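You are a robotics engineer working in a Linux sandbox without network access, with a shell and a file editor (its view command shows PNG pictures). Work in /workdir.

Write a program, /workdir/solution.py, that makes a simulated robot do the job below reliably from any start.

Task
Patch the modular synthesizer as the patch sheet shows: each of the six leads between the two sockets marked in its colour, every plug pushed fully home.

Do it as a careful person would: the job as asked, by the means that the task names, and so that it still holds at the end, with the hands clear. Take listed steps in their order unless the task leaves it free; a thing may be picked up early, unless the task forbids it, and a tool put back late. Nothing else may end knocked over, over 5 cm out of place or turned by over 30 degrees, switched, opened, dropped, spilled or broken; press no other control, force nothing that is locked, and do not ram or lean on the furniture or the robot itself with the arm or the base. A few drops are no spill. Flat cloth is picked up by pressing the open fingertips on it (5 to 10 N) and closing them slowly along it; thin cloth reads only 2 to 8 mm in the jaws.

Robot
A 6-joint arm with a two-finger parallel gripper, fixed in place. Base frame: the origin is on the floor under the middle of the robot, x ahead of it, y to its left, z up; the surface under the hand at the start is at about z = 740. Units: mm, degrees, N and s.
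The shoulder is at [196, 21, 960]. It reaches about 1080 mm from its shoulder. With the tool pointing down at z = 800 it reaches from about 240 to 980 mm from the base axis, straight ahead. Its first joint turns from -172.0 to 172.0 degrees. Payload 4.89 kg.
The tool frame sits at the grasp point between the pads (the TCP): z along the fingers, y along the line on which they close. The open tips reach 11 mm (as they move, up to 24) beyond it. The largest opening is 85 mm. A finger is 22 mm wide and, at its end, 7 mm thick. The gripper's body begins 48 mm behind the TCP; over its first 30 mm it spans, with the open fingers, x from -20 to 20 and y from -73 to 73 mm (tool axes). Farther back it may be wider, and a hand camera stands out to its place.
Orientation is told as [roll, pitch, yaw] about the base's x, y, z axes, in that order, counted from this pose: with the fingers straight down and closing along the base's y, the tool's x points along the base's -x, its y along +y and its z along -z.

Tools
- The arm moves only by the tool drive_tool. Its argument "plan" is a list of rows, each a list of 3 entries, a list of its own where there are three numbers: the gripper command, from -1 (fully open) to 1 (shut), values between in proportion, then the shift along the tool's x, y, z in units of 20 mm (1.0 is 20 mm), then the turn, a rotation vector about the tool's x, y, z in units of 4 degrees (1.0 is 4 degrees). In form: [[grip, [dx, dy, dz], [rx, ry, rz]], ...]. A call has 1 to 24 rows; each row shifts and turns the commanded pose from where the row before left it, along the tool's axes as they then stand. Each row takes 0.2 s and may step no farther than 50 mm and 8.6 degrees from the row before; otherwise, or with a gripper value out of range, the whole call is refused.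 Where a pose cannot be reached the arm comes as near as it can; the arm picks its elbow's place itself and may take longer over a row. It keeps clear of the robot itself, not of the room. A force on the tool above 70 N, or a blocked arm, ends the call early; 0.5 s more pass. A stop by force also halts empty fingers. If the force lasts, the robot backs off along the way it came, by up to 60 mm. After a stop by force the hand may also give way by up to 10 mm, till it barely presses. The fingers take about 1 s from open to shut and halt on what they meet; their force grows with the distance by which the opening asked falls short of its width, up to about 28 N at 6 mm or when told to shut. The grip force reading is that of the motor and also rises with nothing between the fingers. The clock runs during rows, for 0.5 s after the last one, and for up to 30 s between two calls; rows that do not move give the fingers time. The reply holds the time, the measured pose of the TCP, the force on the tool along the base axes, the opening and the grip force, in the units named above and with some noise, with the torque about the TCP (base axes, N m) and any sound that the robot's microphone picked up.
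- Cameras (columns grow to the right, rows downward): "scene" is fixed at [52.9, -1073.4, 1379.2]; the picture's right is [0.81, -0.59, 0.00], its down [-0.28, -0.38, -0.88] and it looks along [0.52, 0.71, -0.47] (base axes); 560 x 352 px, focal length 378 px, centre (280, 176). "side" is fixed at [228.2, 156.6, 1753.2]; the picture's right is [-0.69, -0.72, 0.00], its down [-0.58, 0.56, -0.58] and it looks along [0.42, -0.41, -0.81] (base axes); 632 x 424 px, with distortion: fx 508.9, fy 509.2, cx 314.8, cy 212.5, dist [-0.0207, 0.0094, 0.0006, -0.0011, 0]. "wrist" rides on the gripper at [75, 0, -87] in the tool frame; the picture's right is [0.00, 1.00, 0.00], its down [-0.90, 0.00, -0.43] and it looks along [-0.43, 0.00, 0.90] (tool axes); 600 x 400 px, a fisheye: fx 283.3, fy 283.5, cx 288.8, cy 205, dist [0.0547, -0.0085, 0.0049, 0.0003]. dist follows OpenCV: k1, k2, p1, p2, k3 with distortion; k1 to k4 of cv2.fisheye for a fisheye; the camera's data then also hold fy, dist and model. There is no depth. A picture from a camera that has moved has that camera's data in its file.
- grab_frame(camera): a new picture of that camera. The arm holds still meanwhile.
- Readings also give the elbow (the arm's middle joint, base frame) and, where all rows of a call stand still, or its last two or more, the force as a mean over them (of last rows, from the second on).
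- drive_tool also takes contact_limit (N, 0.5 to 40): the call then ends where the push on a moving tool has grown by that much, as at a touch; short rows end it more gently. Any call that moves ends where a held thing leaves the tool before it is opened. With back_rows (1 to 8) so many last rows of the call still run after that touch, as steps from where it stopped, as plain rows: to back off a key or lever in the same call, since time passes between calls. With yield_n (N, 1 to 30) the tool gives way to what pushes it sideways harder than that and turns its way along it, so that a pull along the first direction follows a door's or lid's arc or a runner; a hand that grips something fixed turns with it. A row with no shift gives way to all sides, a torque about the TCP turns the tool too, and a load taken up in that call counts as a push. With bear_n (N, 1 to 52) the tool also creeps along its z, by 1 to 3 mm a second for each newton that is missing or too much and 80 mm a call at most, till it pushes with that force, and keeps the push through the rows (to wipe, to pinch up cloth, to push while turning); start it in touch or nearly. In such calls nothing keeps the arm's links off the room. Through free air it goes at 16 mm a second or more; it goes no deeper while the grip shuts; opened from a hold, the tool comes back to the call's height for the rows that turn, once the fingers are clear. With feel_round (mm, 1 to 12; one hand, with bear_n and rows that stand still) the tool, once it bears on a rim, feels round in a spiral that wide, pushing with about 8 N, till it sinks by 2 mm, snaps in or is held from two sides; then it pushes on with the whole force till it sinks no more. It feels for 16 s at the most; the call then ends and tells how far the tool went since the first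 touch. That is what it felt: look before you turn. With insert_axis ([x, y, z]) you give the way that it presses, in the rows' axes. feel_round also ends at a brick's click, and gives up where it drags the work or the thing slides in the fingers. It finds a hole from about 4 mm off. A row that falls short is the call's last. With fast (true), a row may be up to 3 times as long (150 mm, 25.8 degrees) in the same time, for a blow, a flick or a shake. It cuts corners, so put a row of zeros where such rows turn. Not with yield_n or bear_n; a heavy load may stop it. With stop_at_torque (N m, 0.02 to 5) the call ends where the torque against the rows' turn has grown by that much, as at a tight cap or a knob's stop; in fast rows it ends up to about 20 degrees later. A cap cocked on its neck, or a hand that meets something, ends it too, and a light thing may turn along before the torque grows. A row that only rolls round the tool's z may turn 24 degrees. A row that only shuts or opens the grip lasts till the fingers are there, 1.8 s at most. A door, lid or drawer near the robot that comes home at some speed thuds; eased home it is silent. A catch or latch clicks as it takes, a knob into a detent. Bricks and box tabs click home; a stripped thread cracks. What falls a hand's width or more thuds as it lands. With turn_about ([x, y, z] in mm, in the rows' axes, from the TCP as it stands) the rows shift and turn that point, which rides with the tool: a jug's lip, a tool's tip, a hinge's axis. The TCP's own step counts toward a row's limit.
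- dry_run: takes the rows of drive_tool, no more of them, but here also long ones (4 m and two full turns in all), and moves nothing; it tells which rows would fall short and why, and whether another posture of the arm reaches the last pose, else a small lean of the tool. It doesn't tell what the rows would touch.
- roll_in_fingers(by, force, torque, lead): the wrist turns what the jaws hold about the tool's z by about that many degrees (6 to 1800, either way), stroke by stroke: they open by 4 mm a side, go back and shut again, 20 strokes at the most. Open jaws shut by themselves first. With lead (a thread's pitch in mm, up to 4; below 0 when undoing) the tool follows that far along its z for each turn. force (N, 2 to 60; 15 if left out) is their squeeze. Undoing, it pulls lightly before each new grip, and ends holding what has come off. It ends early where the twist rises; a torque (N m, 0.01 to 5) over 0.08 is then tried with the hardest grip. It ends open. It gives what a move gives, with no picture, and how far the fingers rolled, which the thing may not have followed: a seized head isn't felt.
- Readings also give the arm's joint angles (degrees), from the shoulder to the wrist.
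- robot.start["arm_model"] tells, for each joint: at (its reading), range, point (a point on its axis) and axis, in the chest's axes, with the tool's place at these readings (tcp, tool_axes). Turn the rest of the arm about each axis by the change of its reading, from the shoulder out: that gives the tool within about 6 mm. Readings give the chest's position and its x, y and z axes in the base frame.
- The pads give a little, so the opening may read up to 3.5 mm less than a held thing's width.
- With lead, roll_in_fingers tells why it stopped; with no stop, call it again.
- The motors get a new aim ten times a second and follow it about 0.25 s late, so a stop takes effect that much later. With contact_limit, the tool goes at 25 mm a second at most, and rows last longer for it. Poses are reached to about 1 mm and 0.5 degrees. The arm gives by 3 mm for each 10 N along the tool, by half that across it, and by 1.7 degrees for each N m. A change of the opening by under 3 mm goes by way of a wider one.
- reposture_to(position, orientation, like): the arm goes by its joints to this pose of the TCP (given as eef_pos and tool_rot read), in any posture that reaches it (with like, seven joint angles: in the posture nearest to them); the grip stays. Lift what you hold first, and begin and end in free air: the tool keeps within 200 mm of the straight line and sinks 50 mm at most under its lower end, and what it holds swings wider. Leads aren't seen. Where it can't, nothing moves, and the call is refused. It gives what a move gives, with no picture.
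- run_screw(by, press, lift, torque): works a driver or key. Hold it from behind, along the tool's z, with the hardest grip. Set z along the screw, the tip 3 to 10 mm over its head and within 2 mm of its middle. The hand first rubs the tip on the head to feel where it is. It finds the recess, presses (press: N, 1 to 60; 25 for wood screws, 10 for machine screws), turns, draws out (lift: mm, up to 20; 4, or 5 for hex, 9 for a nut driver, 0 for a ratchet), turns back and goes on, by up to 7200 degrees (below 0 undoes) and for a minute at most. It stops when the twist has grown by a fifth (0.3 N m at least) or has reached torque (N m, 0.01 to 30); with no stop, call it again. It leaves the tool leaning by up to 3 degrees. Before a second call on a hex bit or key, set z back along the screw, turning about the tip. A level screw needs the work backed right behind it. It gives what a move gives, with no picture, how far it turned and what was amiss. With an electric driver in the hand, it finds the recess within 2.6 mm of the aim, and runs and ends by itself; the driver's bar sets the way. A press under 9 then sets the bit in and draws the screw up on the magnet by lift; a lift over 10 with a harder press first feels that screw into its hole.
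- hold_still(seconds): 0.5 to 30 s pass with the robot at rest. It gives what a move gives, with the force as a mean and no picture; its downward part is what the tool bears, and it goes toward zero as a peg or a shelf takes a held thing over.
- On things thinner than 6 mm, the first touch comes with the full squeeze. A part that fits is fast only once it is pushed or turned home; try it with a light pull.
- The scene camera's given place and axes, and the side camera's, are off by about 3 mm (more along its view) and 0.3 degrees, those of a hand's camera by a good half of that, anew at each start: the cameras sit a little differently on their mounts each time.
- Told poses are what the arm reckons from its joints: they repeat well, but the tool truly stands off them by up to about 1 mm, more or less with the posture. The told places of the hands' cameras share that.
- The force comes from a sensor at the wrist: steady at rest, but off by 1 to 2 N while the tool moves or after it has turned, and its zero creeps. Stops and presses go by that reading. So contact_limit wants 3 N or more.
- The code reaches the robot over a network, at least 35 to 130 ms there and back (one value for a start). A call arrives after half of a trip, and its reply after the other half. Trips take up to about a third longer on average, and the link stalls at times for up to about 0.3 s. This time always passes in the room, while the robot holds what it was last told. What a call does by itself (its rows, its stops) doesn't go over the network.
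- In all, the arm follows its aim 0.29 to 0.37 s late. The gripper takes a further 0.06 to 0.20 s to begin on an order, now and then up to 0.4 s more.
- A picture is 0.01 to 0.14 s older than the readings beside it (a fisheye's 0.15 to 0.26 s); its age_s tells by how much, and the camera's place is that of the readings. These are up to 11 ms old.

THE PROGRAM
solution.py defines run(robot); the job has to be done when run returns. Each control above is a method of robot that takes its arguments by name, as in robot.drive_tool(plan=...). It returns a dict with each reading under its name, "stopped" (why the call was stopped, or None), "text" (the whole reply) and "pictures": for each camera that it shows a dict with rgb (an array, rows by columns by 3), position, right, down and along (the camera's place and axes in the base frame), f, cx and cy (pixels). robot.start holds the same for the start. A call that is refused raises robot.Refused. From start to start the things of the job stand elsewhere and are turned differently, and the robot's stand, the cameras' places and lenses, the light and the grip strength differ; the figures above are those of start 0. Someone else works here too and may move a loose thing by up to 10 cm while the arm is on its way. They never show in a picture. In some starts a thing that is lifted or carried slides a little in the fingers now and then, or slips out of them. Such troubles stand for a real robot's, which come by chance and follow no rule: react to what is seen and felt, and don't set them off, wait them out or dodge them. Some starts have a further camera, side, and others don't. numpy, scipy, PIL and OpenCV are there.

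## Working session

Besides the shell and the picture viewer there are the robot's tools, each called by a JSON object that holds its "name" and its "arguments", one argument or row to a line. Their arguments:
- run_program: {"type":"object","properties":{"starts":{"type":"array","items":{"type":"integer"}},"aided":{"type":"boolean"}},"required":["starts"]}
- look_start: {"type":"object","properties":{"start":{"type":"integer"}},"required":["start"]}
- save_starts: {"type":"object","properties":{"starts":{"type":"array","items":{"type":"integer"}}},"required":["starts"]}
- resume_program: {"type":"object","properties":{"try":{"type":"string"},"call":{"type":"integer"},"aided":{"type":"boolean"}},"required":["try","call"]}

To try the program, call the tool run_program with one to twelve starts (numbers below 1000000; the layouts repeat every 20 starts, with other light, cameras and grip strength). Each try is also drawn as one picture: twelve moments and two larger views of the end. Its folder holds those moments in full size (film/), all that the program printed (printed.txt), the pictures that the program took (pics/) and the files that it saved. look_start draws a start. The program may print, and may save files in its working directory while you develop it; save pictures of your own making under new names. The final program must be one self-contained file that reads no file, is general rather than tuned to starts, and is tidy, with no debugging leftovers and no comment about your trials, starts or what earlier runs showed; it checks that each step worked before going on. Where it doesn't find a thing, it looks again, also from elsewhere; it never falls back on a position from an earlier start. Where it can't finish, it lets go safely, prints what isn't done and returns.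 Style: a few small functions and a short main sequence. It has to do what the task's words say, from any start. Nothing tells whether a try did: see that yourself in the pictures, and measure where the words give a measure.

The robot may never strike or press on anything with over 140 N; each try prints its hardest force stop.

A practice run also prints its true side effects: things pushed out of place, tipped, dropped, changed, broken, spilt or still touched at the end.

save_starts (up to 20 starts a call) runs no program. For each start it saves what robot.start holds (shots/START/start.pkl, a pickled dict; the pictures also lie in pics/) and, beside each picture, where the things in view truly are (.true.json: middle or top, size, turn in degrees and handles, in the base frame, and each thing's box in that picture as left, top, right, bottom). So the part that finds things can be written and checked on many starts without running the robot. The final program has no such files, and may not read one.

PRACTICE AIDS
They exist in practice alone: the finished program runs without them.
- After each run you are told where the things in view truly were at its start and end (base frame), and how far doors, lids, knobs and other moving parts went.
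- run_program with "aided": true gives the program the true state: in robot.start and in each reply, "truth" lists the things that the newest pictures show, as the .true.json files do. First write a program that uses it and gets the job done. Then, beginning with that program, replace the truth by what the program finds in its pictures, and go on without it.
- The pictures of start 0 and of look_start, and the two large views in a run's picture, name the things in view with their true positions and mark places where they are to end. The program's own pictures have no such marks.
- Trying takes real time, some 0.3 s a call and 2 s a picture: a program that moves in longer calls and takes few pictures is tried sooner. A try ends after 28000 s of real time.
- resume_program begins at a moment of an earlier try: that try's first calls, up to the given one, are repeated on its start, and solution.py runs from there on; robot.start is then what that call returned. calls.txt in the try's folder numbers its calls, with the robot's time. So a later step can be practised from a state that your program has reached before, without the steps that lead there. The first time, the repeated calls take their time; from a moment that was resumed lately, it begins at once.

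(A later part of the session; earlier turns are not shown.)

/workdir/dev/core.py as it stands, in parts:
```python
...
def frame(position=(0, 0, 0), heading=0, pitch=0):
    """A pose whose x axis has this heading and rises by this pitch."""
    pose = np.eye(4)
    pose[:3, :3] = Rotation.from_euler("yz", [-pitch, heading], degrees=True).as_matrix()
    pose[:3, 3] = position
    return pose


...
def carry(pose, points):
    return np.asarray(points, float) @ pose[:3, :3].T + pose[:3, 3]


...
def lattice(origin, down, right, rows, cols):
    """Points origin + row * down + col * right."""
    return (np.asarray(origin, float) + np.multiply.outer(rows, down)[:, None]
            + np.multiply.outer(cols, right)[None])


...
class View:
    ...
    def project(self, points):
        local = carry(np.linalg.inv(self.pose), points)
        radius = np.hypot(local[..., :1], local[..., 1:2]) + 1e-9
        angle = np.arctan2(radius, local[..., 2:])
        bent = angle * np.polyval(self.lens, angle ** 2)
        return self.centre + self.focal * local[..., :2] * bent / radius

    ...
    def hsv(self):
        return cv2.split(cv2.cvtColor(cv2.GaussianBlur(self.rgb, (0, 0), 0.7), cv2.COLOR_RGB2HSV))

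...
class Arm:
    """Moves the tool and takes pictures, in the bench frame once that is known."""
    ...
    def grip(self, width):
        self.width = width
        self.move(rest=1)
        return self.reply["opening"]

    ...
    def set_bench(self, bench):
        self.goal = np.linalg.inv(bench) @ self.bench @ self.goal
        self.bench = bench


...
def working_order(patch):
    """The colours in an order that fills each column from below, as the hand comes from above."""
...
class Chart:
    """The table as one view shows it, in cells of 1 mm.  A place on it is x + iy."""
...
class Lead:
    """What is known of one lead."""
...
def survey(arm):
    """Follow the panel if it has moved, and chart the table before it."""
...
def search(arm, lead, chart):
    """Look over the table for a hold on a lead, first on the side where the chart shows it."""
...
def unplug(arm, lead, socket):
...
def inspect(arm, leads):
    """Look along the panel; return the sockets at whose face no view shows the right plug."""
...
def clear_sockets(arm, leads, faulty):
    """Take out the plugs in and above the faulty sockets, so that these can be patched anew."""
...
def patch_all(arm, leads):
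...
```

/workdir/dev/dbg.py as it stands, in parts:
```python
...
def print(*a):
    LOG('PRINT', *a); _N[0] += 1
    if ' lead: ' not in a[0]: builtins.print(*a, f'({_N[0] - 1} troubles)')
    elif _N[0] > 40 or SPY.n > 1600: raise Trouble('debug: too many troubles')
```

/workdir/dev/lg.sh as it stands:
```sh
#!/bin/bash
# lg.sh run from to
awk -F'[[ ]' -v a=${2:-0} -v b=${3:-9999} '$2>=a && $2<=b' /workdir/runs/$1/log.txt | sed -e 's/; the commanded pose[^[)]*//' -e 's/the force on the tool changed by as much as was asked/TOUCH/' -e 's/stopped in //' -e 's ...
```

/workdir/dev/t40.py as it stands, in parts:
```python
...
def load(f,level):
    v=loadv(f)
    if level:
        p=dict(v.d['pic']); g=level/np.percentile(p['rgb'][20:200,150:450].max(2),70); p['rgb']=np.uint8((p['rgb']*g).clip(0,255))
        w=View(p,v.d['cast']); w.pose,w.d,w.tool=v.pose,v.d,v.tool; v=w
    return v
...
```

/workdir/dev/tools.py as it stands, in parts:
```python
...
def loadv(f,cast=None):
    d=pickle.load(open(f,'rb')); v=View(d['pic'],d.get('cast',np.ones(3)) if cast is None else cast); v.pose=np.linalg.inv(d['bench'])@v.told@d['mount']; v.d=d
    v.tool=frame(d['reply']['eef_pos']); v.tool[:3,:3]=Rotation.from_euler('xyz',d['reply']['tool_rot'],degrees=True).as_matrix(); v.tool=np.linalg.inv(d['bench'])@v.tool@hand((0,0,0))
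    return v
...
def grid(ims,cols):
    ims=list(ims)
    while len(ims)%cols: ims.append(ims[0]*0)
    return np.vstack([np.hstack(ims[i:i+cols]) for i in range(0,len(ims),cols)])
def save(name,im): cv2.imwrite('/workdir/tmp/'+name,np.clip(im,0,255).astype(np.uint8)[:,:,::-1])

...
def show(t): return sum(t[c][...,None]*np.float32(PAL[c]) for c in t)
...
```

{"name": "run_program", "arguments": {
  "starts": [222,242,234,237,203,247,219],
  "aided": true
}}

```text
start 222: the program ran to its end; ended at 1024 s after 440 calls; force stops 0; side effects: none; picture: runs/026_start222/film.png
truly, at the start (base frame, mm): red patch lead middle [542.0, -341.0, 743.0]; red plug middle [667.0, -320.0, 746.0], turned -90.0 degrees; red plug middle [667.0, -360.0, 746.0], turned -90.0 degrees; blue patch lead middle [565.0, 141.0, 743.0]; blue plug middle [690.0, 160.0, 746.0], turned -90.0 degrees; blue plug middle [690.0, 120.0, 746.0], turned -90.0 degrees; yellow patch lead middle [655.0, 314.0, 743.0]; yellow plug middle [778.0, 342.0, 746.0], turned -86.0 degrees; yellow plug middle [780.0, 302.0, 746.0], turned -86.0 degrees; green patch lead middle [711.0, -303.0, 743.0]; green plug middle [818.0, -272.0, 746.0], turned -63.0 degrees; green plug middle [837.0, -307.0, 746.0], turned -63.0 degrees; white patch lead middle [675.0, 208.0, 743.0]; white plug middle [794.0, 250.0, 746.0], turned -80.0 degrees; white plug middle [801.0, 210.0, 746.0], turned -80.0 degrees; orange patch lead middle [666.0, -525.0, 743.0]
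truly, at the end (base frame, mm): red patch lead middle [524.0, 21.0, 815.0]; red plug middle [624.0, 56.0, 862.0], turned -89.0 degrees; red plug middle [624.0, 0.0, 862.0], turned 91.0 degrees; blue patch lead middle [535.0, -29.0, 784.0]; blue plug middle [624.0, 56.0, 825.0], turned -89.0 degrees; blue plug middle [627.0, -112.0, 788.0], turned 91.0 degrees; yellow patch lead middle [514.0, -28.0, 792.0]; yellow plug middle [626.0, -56.0, 825.0], turned 91.0 degrees; yellow plug middle [625.0, 0.0, 825.0], turned 91.0 degrees; green patch lead middle [527.0, -65.0, 823.0]; green plug middle [628.0, -112.0, 862.0], turned -89.0 degrees; green plug middle [626.0, -56.0, 862.0], turned -89.0 degrees; white patch lead middle [521.0, -154.0, 801.0]; white plug middle [628.0, -112.0, 825.0], turned -89.0 degrees; white plug middle [629.0, -168.0, 862.0], turned -89.0 degrees; orange patch lead middle [523.0, -121.0, 778.0]
All six leads are patched. (0 troubles)

start 242: the program ran to its end; ended at 950 s after 400 calls; force stops 0; side effects: none; picture: runs/026_start242/film.png
truly, at the start (base frame, mm): red patch lead middle [542.0, -341.0, 743.0]; red plug middle [666.0, -321.0, 746.0], turned -90.0 degrees; red plug middle [667.0, -361.0, 746.0], turned -90.0 degrees; blue patch lead middle [565.0, 140.0, 743.0]; blue plug middle [690.0, 160.0, 746.0], turned -90.0 degrees; blue plug middle [690.0, 120.0, 746.0], turned -90.0 degrees; yellow patch lead middle [655.0, 314.0, 743.0]; yellow plug middle [778.0, 342.0, 746.0], turned -86.0 degrees; yellow plug middle [781.0, 302.0, 746.0], turned -86.0 degrees; green patch lead middle [710.0, -303.0, 743.0]; white patch lead middle [675.0, 208.0, 743.0]; white plug middle [795.0, 249.0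, 746.0], turned -80.0 degrees; white plug middle [801.0, 210.0, 746.0], turned -80.0 degrees; orange patch lead middle [666.0, -526.0, 743.0]; orange plug middle [760.0, -442.0, 746.0], turned -57.0 degrees; orange plug middle [781.0, -475.0, 746.0], turned -57.0 degrees
truly, at the end (base frame, mm): red patch lead middle [527.0, 14.0, 815.0]; red plug middle [624.0, 56.0, 862.0], turned -89.0 degrees; red plug middle [625.0, 0.0, 862.0], turned 91.0 degrees; blue patch lead middle [535.0, -29.0, 784.0]; blue plug middle [624.0, 56.0, 825.0], turned -89.0 degrees; blue plug middle [627.0, -112.0, 788.0], turned 91.0 degrees; yellow patch lead middle [517.0, -38.0, 791.0]; yellow plug middle [625.0, 0.0, 825.0], turned -89.0 degrees; yellow plug middle [626.0, -56.0, 825.0], turned 91.0 degrees; green patch lead middle [529.0, -57.0, 826.0]; green plug middle [628.0, -112.0, 862.0], turned -89.0 degrees; green plug middle [626.0, -56.0, 862.0], turned -89.0 degrees; white patch lead middle [524.0, -168.0, 820.0]; white plug middle [628.0, -112.0, 825.0], turned 91.0 degrees; white plug middle [629.0, -168.0, 862.0], turned 91.0 degrees; orange patch lead middle [523.0, -121.0, 778.0]
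All six leads are patched. (0 troubles)

start 234: the program ran to its end; ended at 900 s after 407 calls; force stops 0; side effects: none; picture: runs/026_start234/film.png
truly, at the start (base frame, mm): red patch lead middle [544.0, 541.0, 745.0]; red plug middle [507.0, 658.0, 746.0], turned 5.0 degrees; red plug middle [557.0, 673.0, 747.0], turned -3.0 degrees; blue patch lead middle [52.0, 442.0, 743.0]; blue plug middle [51.0, 569.0, 747.0], turned -8.0 degrees; blue plug middle [90.0, 563.0, 746.0], turned -8.0 degrees; yellow patch lead middle [50.0, 661.0, 743.0]; yellow plug middle [29.0, 785.0, 746.0], turned 0.0 degrees; yellow plug middle [69.0, 786.0, 746.0], turned 0.0 degrees; green patch lead middle [467.0, 431.0, 743.0]; green plug middle [426.0, 550.0, 746.0], turned 10.0 degrees; green plug middle [466.0, 557.0, 746.0], turned 10.0 degrees; white patch lead middle [6.0, 581.0, 743.0]; white plug middle [-50.0, 692.0, 746.0], turned 21.0 degrees; white plug middle [-12.0, 707.0, 746.0], turned 21.0 degrees; orange patch lead middle [576.0, 596.0, 744.0]
truly, at the end (base frame, mm): red patch lead middle [166.0, 521.0, 822.0]; red plug middle [140.0, 629.0, 862.0], turned 180.0 degrees; red plug middle [196.0, 629.0, 862.0], turned 0.0 degrees; blue patch lead middle [218.0, 533.0, 777.0]; blue plug middle [308.0, 628.0, 788.0], turned -1.0 degrees; blue plug middle [140.0, 629.0, 825.0], turned 0.0 degrees; yellow patch lead middle [211.0, 521.0, 795.0]; yellow plug middle [196.0, 629.0, 825.0], turned 180.0 degrees; yellow plug middle [252.0, 628.0, 825.0], turned 179.0 degrees; green patch lead middle [275.0, 521.0, 821.0]; green plug middle [308.0, 628.0, 862.0], turned -1.0 degrees; green plug middle [252.0, 628.0, 862.0], turned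 0.0 degrees; white patch lead middle [356.0, 522.0, 813.0]; white plug middle [308.0, 628.0, 825.0], turned 0.0 degrees; white plug middle [364.0, 627.0, 862.0], turned 179.0 degrees; orange patch lead middle [318.0, 523.0, 782.0]
All six leads are patched. (0 troubles)

start 237: the program ran to its end; ended at 1825 s after 874 calls; force stops 0; side effects: none; picture: runs/026_start237/film.png
truly, at the start (base frame, mm): red patch lead middle [817.0, -265.0, 743.0]; red plug middle [929.0, -324.0, 746.0], turned -127.0 degrees; red plug middle [905.0, -356.0, 746.0], turned -127.0 degrees; blue patch lead middle [672.0, 72.0, 743.0]; blue plug middle [793.0, 109.0, 746.0], turned -82.0 degrees; blue plug middle [799.0, 69.0, 746.0], turned -82.0 degrees; yellow patch lead middle [790.0, 187.0, 743.0]; yellow plug middle [911.0, 149.0, 746.0], turned -116.0 degrees; yellow plug middle [893.0, 113.0, 746.0], turned -116.0 degrees; green patch lead middle [668.0, -371.0, 744.0]; green plug middle [787.0, -336.0, 746.0], turned -83.0 degrees; green plug middle [794.0, -362.0, 746.0], turned -79.0 degrees; white patch lead middle [655.0, 211.0, 743.0]; white plug middle [779.0, 192.0, 747.0], turned -108.0 degrees; white plug middle [767.0, 154.0, 746.0], turned -108.0 degrees; orange patch lead middle [666.0, -433.0, 743.0]
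truly, at the end (base frame, mm): red patch lead middle [817.0, -275.0, 743.0]; red plug middle [921.0, -295.0, 749.0], turned -121.0 degrees; red plug middle [922.0, -332.0, 746.0], turned -58.0 degrees; blue patch lead middle [657.0, -87.0, 784.0]; blue plug middle [747.0, -4.0, 825.0], turned -90.0 degrees; blue plug middle [748.0, -172.0, 788.0], turned 90.0 degrees; yellow patch lead middle [657.0, -50.0, 794.0]; yellow plug middle [748.0, -60.0, 825.0], turned 90.0 degrees; yellow plug middle [748.0, -116.0, 825.0], turned -90.0 degrees; green patch lead middle [642.0, -139.0, 821.0]; green plug middle [748.0, -172.0, 862.0], turned -90.0 degrees; green plug middle [748.0, -116.0, 862.0], turned -90.0 degrees; white patch lead middle [647.0, -205.0, 801.0]; white plug middle [748.0, -172.0, 825.0], turned 90.0 degrees; white plug middle [748.0, -228.0, 862.0], turned -90.0 degrees; orange patch lead middle [643.0, -179.0, 778.0]
The job is not done: these leads are not patched: red. (30 troubles)

start 203: the program ran to its end; ended at 21 s after 16 calls; force stops 0; side effects: none; picture: runs/026_start203/film.png
truly, at the start (base frame, mm): red patch lead middle [694.0, -357.0, 743.0]; red plug middle [814.0, -319.0, 746.0], turned -82.0 degrees; red plug middle [820.0, -359.0, 746.0], turned -82.0 degrees; blue patch lead middle [540.0, 158.0, 743.0]; blue plug middle [666.0, 162.0, 746.0], turned -97.0 degrees; blue plug middle [661.0, 122.0, 746.0], turned -97.0 degrees; yellow patch lead middle [466.0, 245.0, 743.0]; yellow plug middle [591.0, 263.0, 746.0], turned -91.0 degrees; yellow plug middle [590.0, 222.0, 746.0], turned -91.0 degrees; green patch lead middle [606.0, -265.0, 743.0]; green plug middle [730.0, -243.0, 746.0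], turned -89.0 degrees; green plug middle [731.0, -283.0, 746.0], turned -89.0 degrees; white patch lead middle [714.0, 272.0, 743.0]; white plug middle [831.0, 224.0, 746.0], turned -121.0 degrees; white plug middle [810.0, 190.0, 746.0], turned -121.0 degrees; orange patch lead middle [585.0, -418.0, 743.0]
truly, at the end (base frame, mm): red patch lead middle [694.0, -357.0, 743.0]; red plug middle [814.0, -319.0, 746.0], turned -82.0 degrees; red plug middle [820.0, -359.0, 746.0], turned -82.0 degrees; blue patch lead middle [540.0, 158.0, 743.0]; blue plug middle [666.0, 162.0, 746.0], turned -97.0 degrees; blue plug middle [661.0, 122.0, 746.0], turned -97.0 degrees; yellow patch lead middle [466.0, 245.0, 743.0]; yellow plug middle [591.0, 263.0, 746.0], turned -91.0 degrees; yellow plug middle [590.0, 222.0, 746.0], turned -91.0 degrees; green patch lead middle [606.0, -265.0, 743.0]; green plug middle [730.0, -243.0, 746.0], turned -89.0 degrees; green plug middle [731.0, -283.0, 746.0], turned -89.0 degrees; white patch lead middle [714.0, 272.0, 743.0]; white plug middle [831.0, 224.0, 746.0], turned -121.0 degrees; white plug middle [810.0, 190.0, 746.0], turned -121.0 degrees; orange patch lead middle [585.0, -418.0, 743.0]
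The job is not done: the patch sheet could not be read. (0 troubles)

start 247: the program ran to its end; ended at 1085 s after 461 calls; force stops 0; side effects: none; picture: runs/026_start247/film.png
truly, at the start (base frame, mm): red patch lead middle [777.0, -446.0, 743.0]; red plug middle [890.0, -389.0, 746.0], turned -73.0 degrees; red plug middle [902.0, -428.0, 746.0], turned -73.0 degrees; blue patch lead middle [665.0, -9.0, 743.0]; blue plug middle [790.0, 10.0, 746.0], turned -90.0 degrees; blue plug middle [790.0, -30.0, 746.0], turned -90.0 degrees; yellow patch lead middle [748.0, 159.0, 743.0]; yellow plug middle [870.0, 193.0, 746.0], turned -83.0 degrees; yellow plug middle [875.0, 153.0, 746.0], turned -83.0 degrees; green patch lead middle [655.0, -437.0, 744.0]; green plug middle [777.0, -403.0, 746.0], turned -83.0 degrees; green plug middle [781.0, -444.0, 747.0], turned -84.0 degrees; white patch lead middle [740.0, 52.0, 743.0]; white plug middle [855.0, 102.0, 746.0], turned -76.0 degrees; white plug middle [865.0, 64.0, 746.0], turned -76.0 degrees; orange patch lead middle [792.0, -630.0, 743.0]
truly, at the end (base frame, mm): red patch lead middle [615.0, -128.0, 820.0]; red plug middle [721.0, -94.0, 862.0], turned -89.0 degrees; blue patch lead middle [632.0, -180.0, 784.0]; blue plug middle [721.0, -94.0, 825.0], turned -89.0 degrees; blue plug middle [724.0, -262.0, 788.0], turned 91.0 degrees; yellow patch lead middle [613.0, -181.0, 788.0]; yellow plug middle [723.0, -206.0, 825.0], turned -89.0 degrees; yellow plug middle [722.0, -150.0, 825.0], turned -89.0 degrees; green patch lead middle [625.0, -227.0, 817.0]; green plug middle [723.0, -206.0, 862.0], turned 91.0 degrees; green plug middle [724.0, -262.0, 862.0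], turned -89.0 degrees; white patch lead middle [620.0, -299.0, 803.0]; white plug middle [726.0, -318.0, 862.0], turned -89.0 degrees; white plug middle [724.0, -262.0, 825.0], turned -88.0 degrees; orange patch lead middle [623.0, -287.0, 782.0]; orange plug middle [723.0, -206.0, 788.0], turned -88.0 degrees
All six leads are patched. (2 troubles)

start 219: the program ran to its end; ended at 859 s after 377 calls; force stops 0; side effects: none; picture: runs/026_start219/film.png
truly, at the start (base frame, mm): red patch lead middle [299.0, -797.0, 743.0]; red plug middle [410.0, -856.0, 746.0], turned -127.0 degrees; red plug middle [386.0, -888.0, 746.0], turned -127.0 degrees; blue patch lead middle [645.0, -454.0, 743.0]; blue plug middle [750.0, -525.0, 746.0], turned -133.0 degrees; blue plug middle [723.0, -554.0, 746.0], turned -133.0 degrees; yellow patch lead middle [773.0, -291.0, 743.0]; yellow plug middle [845.0, -395.0, 746.0], turned -154.0 degrees; yellow plug middle [808.0, -412.0, 746.0], turned -154.0 degrees; green patch lead middle [325.0, -693.0, 743.0]; green plug middle [428.0, -767.0, 746.0], turned -135.0 degrees; green plug middle [399.0, -796.0, 746.0], turned -135.0 degrees; white patch lead middle [681.0, -372.0, 743.0]; white plug middle [779.0, -451.0, 746.0], turned -138.0 degrees; white plug middle [749.0, -478.0, 746.0], turned -138.0 degrees; orange patch lead middle [178.0, -773.0, 743.0]
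truly, at the end (base frame, mm): red patch lead middle [532.0, -505.0, 814.0]; red plug middle [627.0, -550.0, 862.0], turned -137.0 degrees; red plug middle [586.0, -588.0, 862.0], turned 43.0 degrees; blue patch lead middle [504.0, -543.0, 783.0]; blue plug middle [627.0, -550.0, 825.0], turned -137.0 degrees; blue plug middle [504.0, -665.0, 788.0], turned 43.0 degrees; yellow patch lead middle [491.0, -529.0, 786.0]; yellow plug middle [545.0, -626.0, 825.0], turned -137.0 degrees; yellow plug middle [586.0, -588.0, 825.0], turned -137.0 degrees; green patch lead middle [452.0, -569.0, 820.0]; green plug middle [545.0, -627.0, 862.0], turned -137.0 degrees; green plug middle [504.0, -665.0, 862.0], turned -137.0 degrees; white patch lead middle [411.0, -613.0, 803.0]; white plug middle [504.0, -665.0, 825.0], turned 43.0 degrees; white plug middle [464.0, -703.0, 862.0], turned -137.0 degrees; orange patch lead middle [428.0, -597.0, 786.0]
All six leads are patched. (0 troubles)
```

```bash
cd /workdir; cp dev/core.py dev/core_v6.py; grep -h PRINT runs/026_start237/log.txt | sed 's/.*PRINT//' | uniq -c; grep -c dry runs/026_*/log.txt; grep -B6 -A3 "PRINT.* lead:" runs/026_start247/log.txt runs/024_start212/log.txt -h | cut -c1-150; grep -h close runs/026_*/log.txt | tr '\n' ' '
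```

```text
      7  red lead: the lead was caught or slipped away
     23  red lead: no hold on the lead was found
      1  The job is not done: these leads are not patched: red.
runs/026_start203/log.txt:0
runs/026_start219/log.txt:0
runs/026_start222/log.txt:0
runs/026_start234/log.txt:14
runs/026_start237/log.txt:0
runs/026_start242/log.txt:0
runs/026_start247/log.txt:0
[82 174s] took 3.5 1.0 2.6
[92 204s] landing -120
[103 244s] shift [-0.  -0.1 -0. ] 0.94
[107 251s] aim orange from (-120,-271,318) (-262,-132,-100°)0.87 (-242,-108,-92°)0.79 (-252,-120,20°)0.73 -> (-260,-118,-100°) c15
[110 257s] aim orange from (-260,-119,162) (-262,-138,-100°)0.93 (-242,-116,-96°)0.79 -> (-255,-126,-120°) c10
[113 263s] took 24.9 0.6 2.9
[113 263s] PRINT orange lead: the fingers missed the lead
[117 272s] shift [-0.1 -0.3  0. ] 0.92
[121 279s] aim orange from (-121,-270,318) (-264,-134,-104°)0.87 (-244,-110,-100°)0.76 -> (-258,-121,-114°) c14
[124 286s] aim orange from (-259,-121,162) (-262,-136,-100°)0.90 (-250,-124,20°)0.74 -> (-255,-124,-120°) c12
[127 297s] took 19.6 1.6 6.8
[127 297s] PRINT orange lead: the fingers missed the lead
[131 307s] shift [-0.2  0.1 -0. ] 0.93
[135 314s] aim orange from (-121,-270,319) (-264,-134,-108°)0.87 (-242,-112,-104°)0.74 (-254,-122,-180°)0.71 -> (-220,38,84°) CABLE c26
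[138 320s] aim orange from (-219,38,160)  -> (-220,36,84°) CABLE c27
--
[250 650s] shift [ 0.2  0.1 -0. ] 0.8
[252 656s] aim green from (-120,-271,319) (-90,-118,20°)0.97 (-74,-154,20°)0.97 -> (-103,-123,20°) c1
[254 660s] aim green from (-104,-122,162) (-86,-116,20°)1.00 (-72,-154,20°)0.99 -> (-99,-121,20°) c1
[257 667s] took 12.8 -0.1 2.6
[259 674s] landing -110
[267 704s] held green tip [-1.7, -0.1, -13.9] pitch -15.3 contrast 0.38 open 12.8 [-0.8, -0.2, -0.9]
[267 704s] PRINT green lead: the plug sits badly in the fingers
[276 728s] shift [ 0.1  0.1 -0. ] 0.79
[278 736s] aim green from (-120,-270,320) (-214,-258,-68°)0.99 (-226,54,80°)0.94 -> (-228,40,80°) c1
[280 741s] aim green from (-228,41,161) (-224,54,80°)0.99 -> (-226,40,80°) c1
[223 538s] close 0.33 
```

View /workdir/runs/026_start219/film.png

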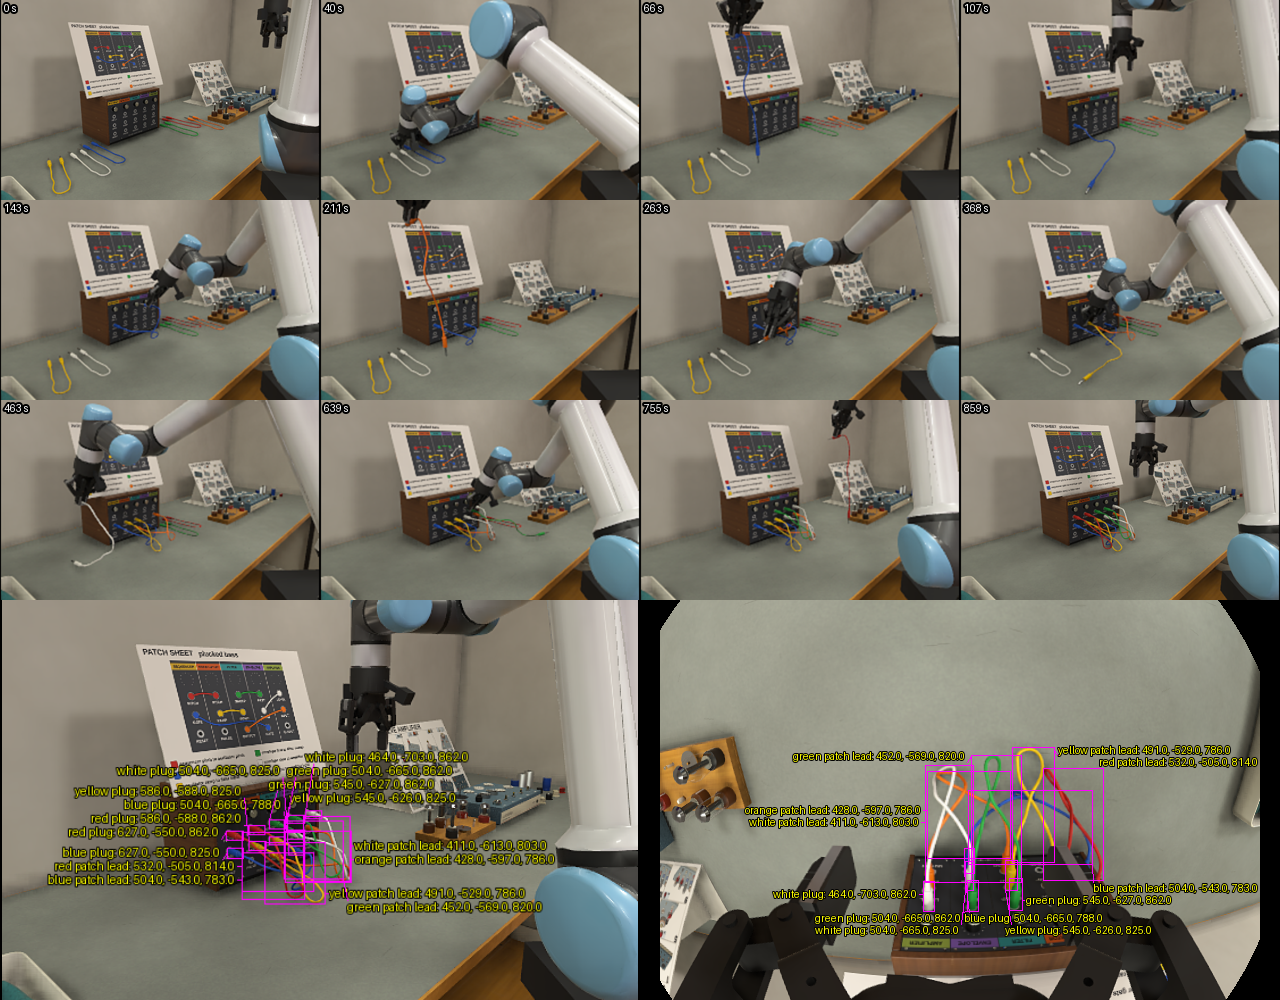

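```bash
cd /workdir && ls runs/026_start219/*.pkl | tr '\n' ' ' | sed 's/runs.026_start219.//g'; tail -3 runs/026_start219/calls.txt; cat > dev/exprec.py <<'E'

def _run(robot):
    import glob
    fs = sorted(glob.glob('/workdir/runs/026_start219/v*.pkl'))
    arm = Arm(robot)
    d = STATE
    arm.set_bench(np.array(d['bench'])); arm.mount = np.array(d['mount']); arm.cast = np.array(d['cast'])
    patch = dict(red={0,1}, green={2,3}, white={4,8}, blue={5,13}, yellow={6,7}, orange={9,12})
    leads = [Lead(c, patch[c]) for c in working_order(patch)]
    for l in leads: l.plugged = set(l.sockets)
    survey(arm)
    L = {l.colour: l for l in leads}
    unplug(arm, L['red'], 0); arm.grip(30); L['red'].plugged.add(0)
    faulty = inspect(arm, leads); builtins.print('faulty', faulty)
    clear_sockets(arm, leads, faulty | {13})
    patch_all(arm, leads)
    print('all done')
E
python3 - <<'E'
import pickle,glob
d=pickle.load(open(sorted(glob.glob('/workdir/runs/026_start219/v*.pkl'))[-1],'rb'))
open('/workdir/dev/exprec.py','a').write('STATE = '+repr({k:d[k].tolist() for k in ('bench','mount','cast')})+'\n')
E
cat dev/core.py dev/dbg.py dev/exprec.py > solution.py
```

```text
v003.pkl v005.pkl v007.pkl v009.pkl v011.pkl v013.pkl v015.pkl v018.pkl v021.pkl v037.pkl v045.pkl v048.pkl v051.pkl v054.pkl v068.pkl v076.pkl v079.pkl v082.pkl v099.pkl v107.pkl v110.pkl v113.pkl v126.pkl v134.pkl v137.pkl v140.pkl v156.pkl v164.pkl v167.pkl v170.pkl v183.pkl v191.pkl v194.pkl v197.pkl v214.pkl v222.pkl v225.pkl v228.pkl v231.pkl v245.pkl v253.pkl v256.pkl v259.pkl v275.pkl v283.pkl v286.pkl v289.pkl v303.pkl v311.pkl v314.pkl v317.pkl v334.pkl v342.pkl v345.pkl v348.pkl v362.pkl v370.pkl v372.pkl v374.pkl v376.pkl 375 857.5 s drive_tool
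376 857.5 s grab_frame
377 859.4 s drive_tool
```

{"name": "resume_program", "arguments": {
  "try": "026_start219",
  "call": 377,
  "aided": true
}}

```text
start 219: the program ran to its end; ended at 1801 s after 440 calls; force stops 0; side effects: none; picture: runs/027_start219/film.png
truly, at the start (base frame, mm): red patch lead middle [299.0, -797.0, 743.0]; red plug middle [410.0, -856.0, 746.0], turned -127.0 degrees; red plug middle [386.0, -888.0, 746.0], turned -127.0 degrees; blue patch lead middle [645.0, -454.0, 743.0]; blue plug middle [750.0, -525.0, 746.0], turned -133.0 degrees; blue plug middle [723.0, -554.0, 746.0], turned -133.0 degrees; yellow patch lead middle [773.0, -291.0, 743.0]; yellow plug middle [845.0, -395.0, 746.0], turned -154.0 degrees; yellow plug middle [808.0, -412.0, 746.0], turned -154.0 degrees; green patch lead middle [325.0, -693.0, 743.0]; green plug middle [428.0, -767.0, 746.0], turned -135.0 degrees; green plug middle [399.0, -796.0, 746.0], turned -135.0 degrees; white patch lead middle [681.0, -372.0, 743.0]; white plug middle [779.0, -451.0, 746.0], turned -138.0 degrees; white plug middle [749.0, -478.0, 746.0], turned -138.0 degrees; orange patch lead middle [178.0, -773.0, 743.0]
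truly, at the end (base frame, mm): red patch lead middle [536.0, -493.0, 820.0]; red plug middle [627.0, -550.0, 862.0], turned 44.0 degrees; red plug middle [586.0, -588.0, 862.0], turned 43.0 degrees; blue patch lead middle [490.0, -555.0, 798.0]; blue plug middle [627.0, -550.0, 825.0], turned -137.0 degrees; blue plug middle [505.0, -665.0, 788.0], turned -138.0 degrees; yellow patch lead middle [472.0, -554.0, 807.0]; yellow plug middle [545.0, -626.0, 825.0], turned -138.0 degrees; yellow plug middle [586.0, -588.0, 825.0], turned -137.0 degrees; green patch lead middle [452.0, -576.0, 827.0]; green plug middle [504.0, -665.0, 862.0], turned -137.0 degrees; green plug middle [545.0, -626.0, 862.0], turned 43.0 degrees; white patch lead middle [468.0, -605.0, 832.0]; white plug middle [504.0, -665.0, 825.0], turned 43.0 degrees; white plug middle [464.0, -703.0, 862.0], turned -137.0 degrees; orange patch lead middle [443.0, -577.0, 789.0]
faulty {0}
all done (4 troubles)
```

```bash
cd /workdir && dev/lg.sh 027_start219 | grep -v 'shift\|-> None\|  push\|took 12' | cut -c1-130 | head -70
```

```text
[7]     ['heard: pop'] None [0.5,-0.1,-0.3] [-75.0,113.0,141.0]
[13] unseen {0,6}
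[15] unseen {0}
[17] unseen {0}
[29]     ['heard: pop'] None [0.1,-1.4,0.0] [-75.0,-55.0,142.0]
[42]     ['heard: pop'] None [0.8,-0.3,-0.4] [-75.0,-56.0,104.0]
[48]     [] row 2: TOUCH[-0.7,-0.3,0.4] [-230.0,-40.0,39.0]
[53]     [] row 1: TOUCH[-2.0,0.8,2.6] [-33.0,-55.0,73.0]
[55]     ['heard: pop'] None [-0.3,0.1,0.3] [-75.0,-56.0,67.0]
[61]     [] row 2: TOUCH[-0.1,-0.7,0.4] [-230.0,-40.0,41.0]
[69] aim blue from (-120,-270,322) (-248,-62,-108)0.99 -> (-244,-49,-108) c16
[72] aim blue from (-243,-48,161) (-248,-66,-108)0.98 -> (-246,-52,-98) c21
[74]     [] row 6: TOUCH[0.3,0.4,-0.4] [-246.0,-49.0,32.0]
[75] PRINT blue lead: the fingers missed the lead
[83] aim blue from (-119,-270,320) (-250,-62,-112)0.98 -> (-245,-49,-112) c1
[86] aim blue from (-245,-49,162) (-250,-66,-108)0.99 -> (-246,-53,-108) c3
[88]     [] row 6: TOUCH[-0.4,1.0,1.8] [-244.0,-50.0,31.0]
[89] PRINT blue lead: the fingers missed the lead
[110]     ['heard: pop'] None [-0.3,-0.8,0.0] [-76.0,112.0,106.0]
[115] landing -110
[121] held blue tip [-2.8,-0.7,18.2] pitch 19.6 contrast 0.46 open 12.9 [-0.3,0.4,0.4]
[121] PRINT blue lead: the plug sits badly in the fingers
[134] aim blue from (-121,-270,319) (-170,-252,-136)0.99 (-226,60,76)0.95 -> (-229,47,76) c3
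[137] aim blue from (-229,47,162) (-224,60,72)0.96 -> (-228,47,72) c1
[148] landing 110
[153] held blue tip [-0.0,-0.9,-0.1] pitch 0.0 contrast 0.42 open 12.9 [-0.3,0.4,0.2]
[165] aim blue from (-121,270,320) (-232,304,112)0.98 -> (-227,291,112) c3
[168] aim blue from (-227,291,161) (-232,308,112)1.00 -> (-227,295,112) c3
[180] held blue tip [-0.0,-0.7,1.6] pitch 1.5 contrast 0.43 open 12.9 [0.7,0.5,-0.3]
[183]     ['heard: snap'] row 7: TOUCH[-1.2,1.9,0.7] [-31.0,-55.0,69.0]
[195] aim white from (-161,1,321) (-170,-74,-100)0.77 -> (-168,-60,-100) c12
[201] aim white from (-122,269,321) (-170,-78,-96)0.77 -> (-173,-65,-76) c29
[204] aim white from (-173,-64,161) (-170,-78,-96)0.91 -> (-169,-64,-96) c12
[206]     [] row 6: TOUCH[1.9,-0.2,3.4] [-168.0,-62.0,31.0]
[207] took 11.5 6.3 7.4
[207] PRINT white lead: the fingers missed the lead
[228]     ['heard: pop'] None [0.2,-0.6,-0.8] [-75.0,-111.0,142.0]
[233] landing -110
[238] held white tip [-0.0,-0.4,0.9] pitch 0.5 contrast 0.39 open 12.9 [-0.1,0.4,0.4]
[250] aim white from (-119,-270,320) (-168,-194,-32)0.90 -> (-180,-187,-32) c2
[253] aim white from (-180,-186,161) (-166,-196,-32)0.96 -> (-178,-189,-32) c2
[262] held white tip [-0.0,-1.1,-0.8] pitch 0.1 contrast 0.39 open 12.9 [-1.5,0.6,0.8]
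[287]     ['heard: pop'] None [-0.3,0.0,-0.7] [-74.0,-1.0,141.0]
[292] landing -110
[298] held green tip [-0.0,-0.6,-0.4] pitch 0.2 contrast 0.46 open 12.9 [-0.7,0.2,0.9]
[310] aim green from (-119,-270,321) (-204,-298,-132)0.98 -> (-195,-288,-132) c3
[313] aim green from (-194,-288,162) (-208,-300,-132)1.00 -> (-199,-290,-132) c3
[326] held green tip [-0.1,-0.9,3.8] pitch 4.4 contrast 0.44 open 12.9 [-1.7,0.8,0.7]
[351]     ['heard: pop'] None [0.6,-0.6,-0.8] [-75.0,56.0,142.0]
[356] landing 110
[361] held red tip [-0.0,-0.8,-1.2] pitch -0.6 contrast 0.45 open 12.9 [0.0,-0.2,0.1]
[386]     ['heard: pop'] None [-0.6,-0.7,-0.3] [-76.0,112.0,142.0]
[391] landing -110
[397] held red tip [-0.0,-0.8,1.6] pitch 1.4 contrast 0.43 open 12.9 [0.2,1.0,0.0]
[409] aim red from (-121,-271,320) (-214,-208,-120)0.99 -> (-207,-196,-120) c2
[412] aim red from (-207,-196,161) (-216,-212,-120)1.00 -> (-209,-200,-120) c2
[425] held red tip [-0.1,-0.9,3.2] pitch 3.7 contrast 0.43 open 12.9 [-0.7,0.5,0.2]
[435] unseen {5,6}
[437] unseen set()
[439] unseen set()
[440] PRINT all done
[440] END [-8.4,-8.7,-8.4,-7.7,-8.9,-8.7,-8.4,-8.9,-8.4,-7.9] cpu 104
```

```bash
cd /workdir && cat > dev/t44.py <<'E'
import glob,re,sys,numpy as np
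for f in sorted(sum((glob.glob(f'/workdir/runs/{p}_start*/log.txt') for p in sys.argv[1:]),[])):
    L=open(f).read().split('\n'); out=[]; prev=None
    for l in L:
        m=re.search(r'shift \[(.*)\] ([\d.]+)',l)
        if m and (abs(np.array(m[1].split(),float)).max()>1.5 or float(m[2])<0.55): out.append('SHIFT'+m[0][5:])
        m=re.search(r'^\[(\d+).* aim (\w+) from \(.*?,.*?,(\d+)\) (.*) -> (\S+)',l)
        if m:
            P=[np.array(x,float) for x in re.findall(r'\((-?\d+),(-?\d+),',m[4])]; T=re.findall(r'\((-?\d+),(-?\d+),',m[5])
            if prev is not None and int(m[3])<200 and 'CABLE' not in prev[1] and not any(np.linalg.norm(p-prev[0])<32 for p in P): out.append(f'moved? {m[2]}@{m[1]}')
            prev=(np.array(T[0],float),l) if T else None
        if 'PRINT' in l and ' lead: ' in l: out.append(re.sub(r' \d+s\] PRINT|lead: the',' ',l)[1:50])
        if 'thud' in l or 'left the tool' in l or 'out of reach' in l or 'blocked' in l or 'above 70' in l: out.append(l[:70])
    print(f.split('/')[-2],'|'.join(out[:7]))
E
python3 dev/t44.py 013 015 016 024 026 | cut -c1-330
```

```text
013_start1 [160 496s]     [] stopped in row 6: the arm was blocked (forearm on so|161  white   fingers missed the lead
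013_start13 [167 512s]     [] stopped in row 6: the arm was blocked (forearm on so|168  white   fingers missed the lead
013_start8 317  red   fingers missed the lead|moved? red@325|moved? red@329
015_start20 46  blue   pin did not find its socket|82  blue   lead was caught or slipped away|96  blue   lead was caught or slipped away|[98 320s]     ['heard: thud'] None [-2.5, 2.3, -4.2] [-246.0, -264.0, |109  blue   lead was caught or slipped away|123  blue   lead was caught or slipped away|169  blue   lead was caught or sli
015_start22 
015_start24 64  blue   lead was caught or slipped away|moved? yellow@158|moved? yellow@162|243  white   lead was caught or slipped away|[245 799s]     ['heard: thud'] None [-0.3, -3.0, -5.1] [-288.0, -224.0|260  white   lead was caught or slipped away|347  green   lead was caught or slipped away
015_start25 63  blue   lead was caught or slipped away|[65 229s]     ['heard: thud'] None [-0.8, -1.2, 5.4] [-262.0, -189.0, |295  green   lead was caught or slipped away|[297 953s]     ['heard: thud'] None [0.3, 0.3, -6.0] [-191.0, 182.0, 1|308  green   lead was caught or slipped away|356  green   lead was caught or slipped awa
015_start30 
015_start31 49  blue   lead was caught or slipped away|[51 144s]     ['heard: thud'] None [4.3, 4.9, 1.3] [-222.0, 202.0, 167|62  blue   lead was caught or slipped away|[64 196s]     ['heard: thud'] None [3.2, 4.4, 1.8] [-185.0, 226.0, 139|116  orange   lead was caught or slipped away|[118 365s]     ['heard: thud'] None [-3.0, -
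015_start35 
015_start37 45  blue   lead was caught or slipped away|[47 147s]     ['heard: thud'] None [3.1, 2.8, -2.9] [-228.0, 197.0, 16|202  white   lead was caught or slipped away|[204 673s]     ['heard: thud'] None [-3.6, -2.8, 4.0] [-235.0, -218.0,|215  white   lead was caught or slipped away|[217 725s]     ['heard: thud'] None [-4.2, 
015_start38 
016_start20 moved? yellow@261|moved? white@518|moved? white@550|733  white   plug sits badly in the fingers|moved? yellow@997|1000  yellow   fingers missed the lead|moved? yellow@1008
016_start23 
016_start27 
016_start29 
016_start31 
016_start32 286  green   plug did not snap home
016_start34 
016_start36 
016_start39 
024_start20 moved? orange@97|moved? orange@160
024_start211 
024_start212 267  green   plug sits badly in the fingers
024_start214 [129 343s]     ["out of reach: row 3 (row 3: the arm would meet the ro|[130 345s]     ['heard: thud'] None [-0.2, 0.1, 0.2] [-155.0, 288.0, 3
024_start222 [224 607s]     ["out of reach: row 2 (row 2: the arm would meet the ro|224  white   arm was stopped (out of reach)|[224 607s] PRINT white lead: the arm was stopped (out of reach)|[231 624s]     ["out of reach: row 2 (row 2: the arm would meet the ro|231  white   arm was stopped (out of reach)|[231 624s] PRINT white 
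024_start226 moved? orange@147
024_start228 
024_start229 
024_start251 
026_start203 
026_start219 
026_start222 
026_start234 
026_start237 [349 818s]     ['heard: thud'] stopped in row 3: the force on the tool|349  red   lead was caught or slipped away|367  red   lead was caught or slipped away|383  red   lead was caught or slipped away|399  red   lead was caught or slipped away|415  red   lead was caught or slipped away|434  red   lead was caught or s
026_start242 
026_start247 113  orange   fingers missed the lead|127  orange   fingers missed the lead
```

```bash
cd /workdir && dev/lg.sh 024_start214 120 140; echo; dev/lg.sh 024_start20 92 102;  dev/lg.sh 024_start20 155 163; echo; dev/lg.sh 024_start226 143 150; echo; dev/lg.sh 024_start212 245 254; dev/lg.sh 016_start32 270 290;  cat > dev/t45.py <<'E'
# jumps of loose plugs between consecutive pictures with no grasp in between
import glob,pickle,sys,re,numpy as np
for d in sorted(sum((glob.glob(f'/workdir/runs/{p}_start*') for p in sys.argv[1:]),[])):
    log=open(d+'/log.txt').read(); first={}
    for m in re.finditer(r'\[(\d+) \d+s\] aim (\w+)',log): first.setdefault(m[2],int(m[1]))
    took=[int(x) for x in re.findall(r'\[(\d+) \d+s\] took',log)]
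    last={}; out=[]
    for f in sorted(glob.glob(d+'/v*.pkl'),key=lambda f:int(f.split('/v')[-1][:-4])):
        n=int(f.split('/v')[-1][:-4])
        for t in pickle.load(open(f,'rb'))['truth'] or []:
            if t['name'].endswith('lead'):
                c=t['name'].split()[0]; end=min([k for k in took if k>first.get(c,1e9)],default=1e9)
                if n<end and c in last and np.linalg.norm(np.subtract(t['centre'],last[c][1]))>25: out.append((c,last[c][0],n,int(np.linalg.norm(np.subtract(t['centre'],last[c][1]))),'grasp' if any(last[c][0]<k<n for k in took) else 'ALONE'))
                last[c]=n,t['centre']
    if out: print(d.split('/')[-1],out)
E
python3 dev/t45.py 015 016 024 026
```

```text
[120] took 3.6 0.2 3.3
[122] landing 100
[129]     ["out of reach: row 3 (row 3: the arm would meet the robot's body; short by 43.0 mm and 7.0 degrees)"] None [-0.5,-0.1,-0.1] [-155.0,288.0,3
[130]     ['heard: thud'] None [-0.2,0.1,0.2] [-155.0,288.0,349.0]
[132] shift [-0.6  0.2  0.1] 0.9
[134] aim yellow from (-120,270,320) (-246,270,36)0.99 (-184,290,64)0.99 -> (-190,278,64) c3
[136] aim yellow from (-190,277,162) (-182,294,64)0.99 (-244,274,32)0.79 -> (-188,282,64) c3
[139] took 12.7 -0.0 2.6

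[93] shift [ 0.1 -0.1  0. ] 0.91
[95] aim orange from (-120,-270,320) (-246,-110,-64)0.98 (-278,-116,-88)0.97 -> (-252,-98,-64) c2
[97] aim orange from (-252,-97,161)  -> (-266,-70,-68) CABLE c50
[99] aim orange from (-266,-70,159) (-246,-110,-64)0.99 (-278,-118,-92)0.98 -> (-252,-98,-64) c2
[101] aim orange from (-252,-98,161) (-278,-120,-92)1.00 (-244,-112,-64)0.99 -> (-250,-100,-64) c2
[156] shift [-0. -0.  0.] 0.9
[158] aim orange from (-119,-269,319) (-230,-200,-112)0.99 -> (-225,-187,-112) c2
[160] aim orange from (-225,-188,162)  -> None
[162] aim orange from (-160,-0,320)  -> None

[143] shift [-0.1  0.2 -0. ] 0.92
[145] aim orange from (-119,270,320) (-102,216,44)0.96 -> (-112,206,44) c3
[147] aim orange from (-113,206,161)  -> None
[149] aim orange from (-159,0,321) (-100,220,44)0.96 -> (-110,210,44) c2

[245]   push [-0.3,-0.1,-0.3] [-15.0,-1.0,4.0] : snap
[250] shift [ 0.2  0.1 -0. ] 0.8
[252] aim green from (-120,-271,319) (-90,-118,20)0.97 (-74,-154,20)0.97 -> (-103,-123,20) c1
[254] aim green from (-104,-122,162) (-86,-116,20)1.00 (-72,-154,20)0.99 -> (-99,-121,20) c1
[274]   push [5.2,-0.8,-1.3] [-0.0,-0.0,1.0] 
[275]   push [7.4,-0.1,-1.5] [-0.0,-0.0,-0.0] 
[276]   push [9.1,-0.5,-1.4] [0.0,-0.0,-0.0] 
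[277]   push [9.2,-0.5,-1.3] [-4.0,0.0,0.0] 
[286] PRINT green lead: the plug did not snap home
[289] shift [ 0.3 -0.1 -0.1] 0.77
015_start30 [('red', 225, 235, 137, 'grasp')]
015_start37 [('white', 113, 125, 73, 'grasp')]
016_start29 [('red', 70, 85, 134, 'grasp')]
016_start36 [('white', 18, 32, 44, 'grasp'), ('white', 121, 136, 52, 'grasp')]
024_start214 [('red', 66, 81, 33, 'grasp')]
024_start228 [('red', 300, 314, 105, 'grasp')]
024_start229 [('red', 68, 83, 140, 'grasp')]
026_start234 [('red', 78, 97, 35, 'grasp')]
```

```bash
cd /workdir && cat > dev/t46.py <<'E'
from tools import *
ims=[]
for a in sys.argv[1:]:
    r,n=a.split(':'); v=loadv(f'/workdir/runs/{r.replace("_","_start")}/v{int(n):03d}.pkl'); c=Chart(v,v.tool)
    m=show(c.leads)*0.8+40*(c.room>0)[...,None]*np.float32([1,1,1])+30*c.near[...,None]*np.float32([0,1,0])
    ims+= [cv2.resize(v.rgb,(480,320)), cv2.resize(np.float32(m),(480,320),interpolation=cv2.INTER_AREA)]
save('a.png',grid(ims,2))
E
python3 dev/t46.py 024_20:97 024_20:162 024_226:147
```

```text
(no output)
```

View /workdir/tmp/a.png

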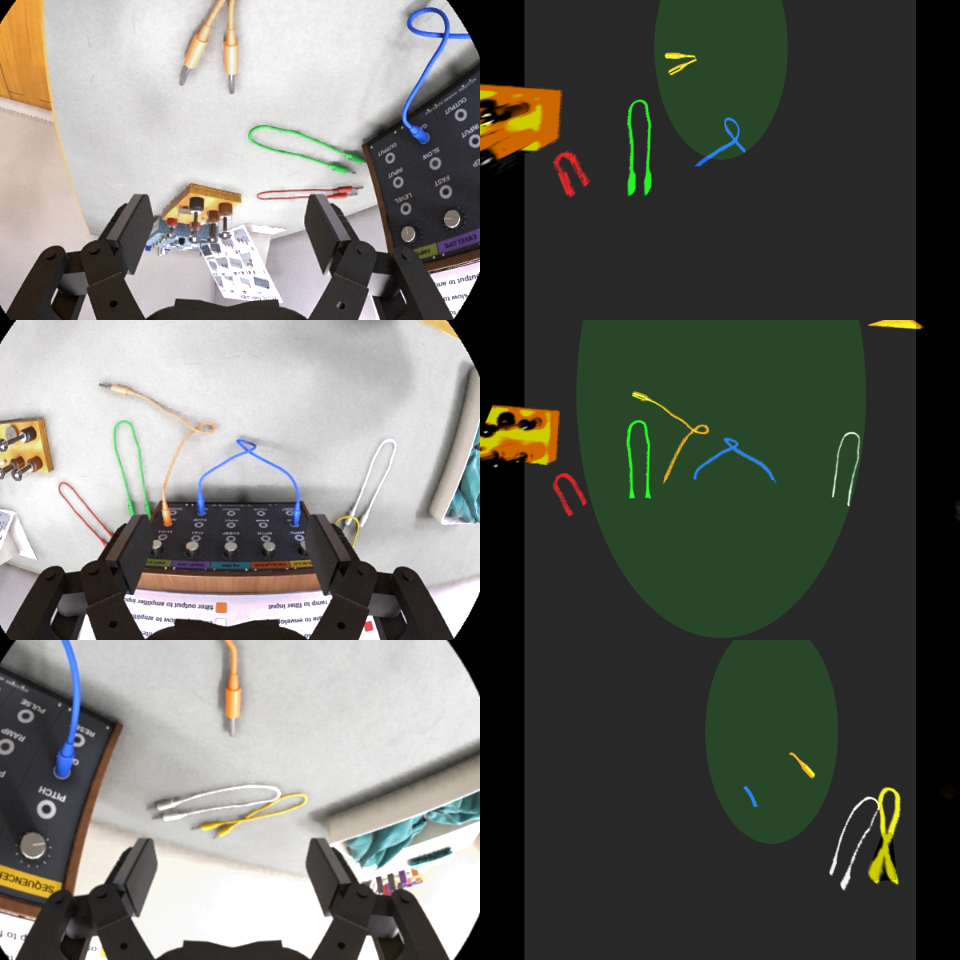

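```bash
cd /workdir && cat > dev/t47.py <<'E'
from tools import *
import re
for d in sorted(glob.glob('/workdir/runs/0[12][2456]_start*')):
    try: log=open(d+'/log.txt').read()
    except FileNotFoundError: continue
    H={}
    for m in re.finditer(r'\[(\d+) \d+s\] aim (orange|yellow|red|blue) from \S+ \((-?\d+),(-?\d+),(-?\d+)°\)(0.9\d|1.00)',log):
        v=loadv(f'{d}/v{int(m[1]):03d}.pkl'); P=frame((float(m[3]),float(m[4]),5),float(m[5]))
        pts=carry(P,lattice((0,0,0),(1,0,0),(0,1,0),range(-10,11,2),(-4,-2,0,2,4))); px=np.int32(v.project(pts).round()).reshape(-1,2)
        h,s,val=v.hsv(); ok=s[px[:,1],px[:,0]]>0.2
        H.setdefault(m[2],[]).append((h[px[:,1],px[:,0]][ok]+90)%360-90)
    if H: print(d.split('/')[-1].replace('start',''),*[f'{c[0]}{np.percentile(np.concatenate(H[c]),(3,50,97)).round().astype(int)}' for c in sorted(H)],end=' | ')
E
python3 dev/t47.py
```

```text
012_0 b[224 225 227] o[22 24 25] r[0 2 3] y[45 47 47] | 012_10 b[224 224 227] o[24 26 29] r[0 2 3] y[44 48 56] | 012_11 b[222 224 225] o[23 26 29] r[0 1 2] y[45 49 60] | 012_17 b[224 225 228] o[22 25 29] r[0 2 3] y[46 50 57] | 012_6 b[223 225 226] o[24 25 28] r[1 2 3] y[45 47 50] | 012_8 b[223 224 224] o[22 23 25] r[-1  1  2] y[45 47 49] | 015_20 b[220 223 225] o[24 28 31] | 015_22 b[224 225 228] o[22 23 26] r[-4  1  3] y[45 47 51] | 015_24 b[222 223 225] o[25 27 28] r[-5  1  2] y[49 55 58] | 015_25 b[224 225 226] o[22 23 24] r[-3  1  2] y[46 47 50] | 015_30 b[223 224 226] o[22 26 28] r[-2  2  3] y[46 48 53] | 015_31 b[223 224 226] o[23 25 28] y[46 52 60] | 015_35 b[223 225 226] o[23 24 27] r[-1  1  2] y[45 48 52] | 015_37 b[224 225 228] o[23 25 29] r[0 2 3] y[46 47 60] | 015_38 b[223 224 227] o[18 24 25] r[-3  1  2] y[45 47 50] | 016_20 b[223 224 226] o[18 27 30] r[-5  1  3] y[50 58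 60] | 016_23 b[222 223 225] o[23 25 27] r[-1  1  2] y[45 46 49] | 016_27 b[222 224 226] o[22 23 30] r[-1  2  3] y[45 46 60] | 016_29 b[223 224 225] o[23 24 25] r[-1  1  3] y[46 47 55] | 016_31 b[223 224 225] o[22 24 26] r[-1  2  3] y[46 50 60] | 016_32 b[223 225 226] o[20 23 25] r[-1  1  3] y[46 47 48] | 016_36 b[223 224 226] o[21 23 27] r[0 2 2] y[44 46 49] | 016_39 b[224 225 227] o[19 23 25] r[-5  1  3] y[45 47 48] | 024_20 b[222 224 226] o[24 28 32] r[-3  1  3] y[58 60 60] | 024_211 b[220 223 225] o[26 31 33] r[-13   2   3] y[46 60 60] | 024_212 b[224 225 227] o[19 23 25] r[-3  2  3] y[44 46 47] | 024_214 b[223 224 226] o[22 24 25] r[-5  1  2] y[45 49 60] | 024_222 b[224 225 227] o[22 23 25] r[-1  2  3] y[45 46 47] | 024_226 b[215 219 223] o[24 30 38] r[-4  2  3] y[47 60 60] | 024_228 b[222 223 225] o[24 27 31] r[-7  1  2] y[45 55 60] | 024_229 b[222 224 226] o[23 25 28] r[-2  2  3] y[46 54 61] | 024_251 b[224 225 227] o[21 23 25] r[-4  2  3] y[45 47 50] | Traceback (most recent call last):
  File "/workdir/dev/t47.py", line 8, in <module>
    v=loadv(f'{d}/v{int(m[1]):03d}.pkl'); P=frame((float(m[3]),float(m[4]),5),float(m[5]))
  File "/workdir/dev/tools.py", line 5, in loadv
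    d=pickle.load(open(f,'rb')); v=View(d['pic'],d.get('cast',np.ones(3)) if cast is None else cast); v.pose=np.linalg.inv(d['bench'])@v.told@d['mount']; v.d=d
                  ~~~~^^^^^^^^
FileNotFoundError: [Errno 2] No such file or directory: '/workdir/runs/026_start219/v019.pkl'
```

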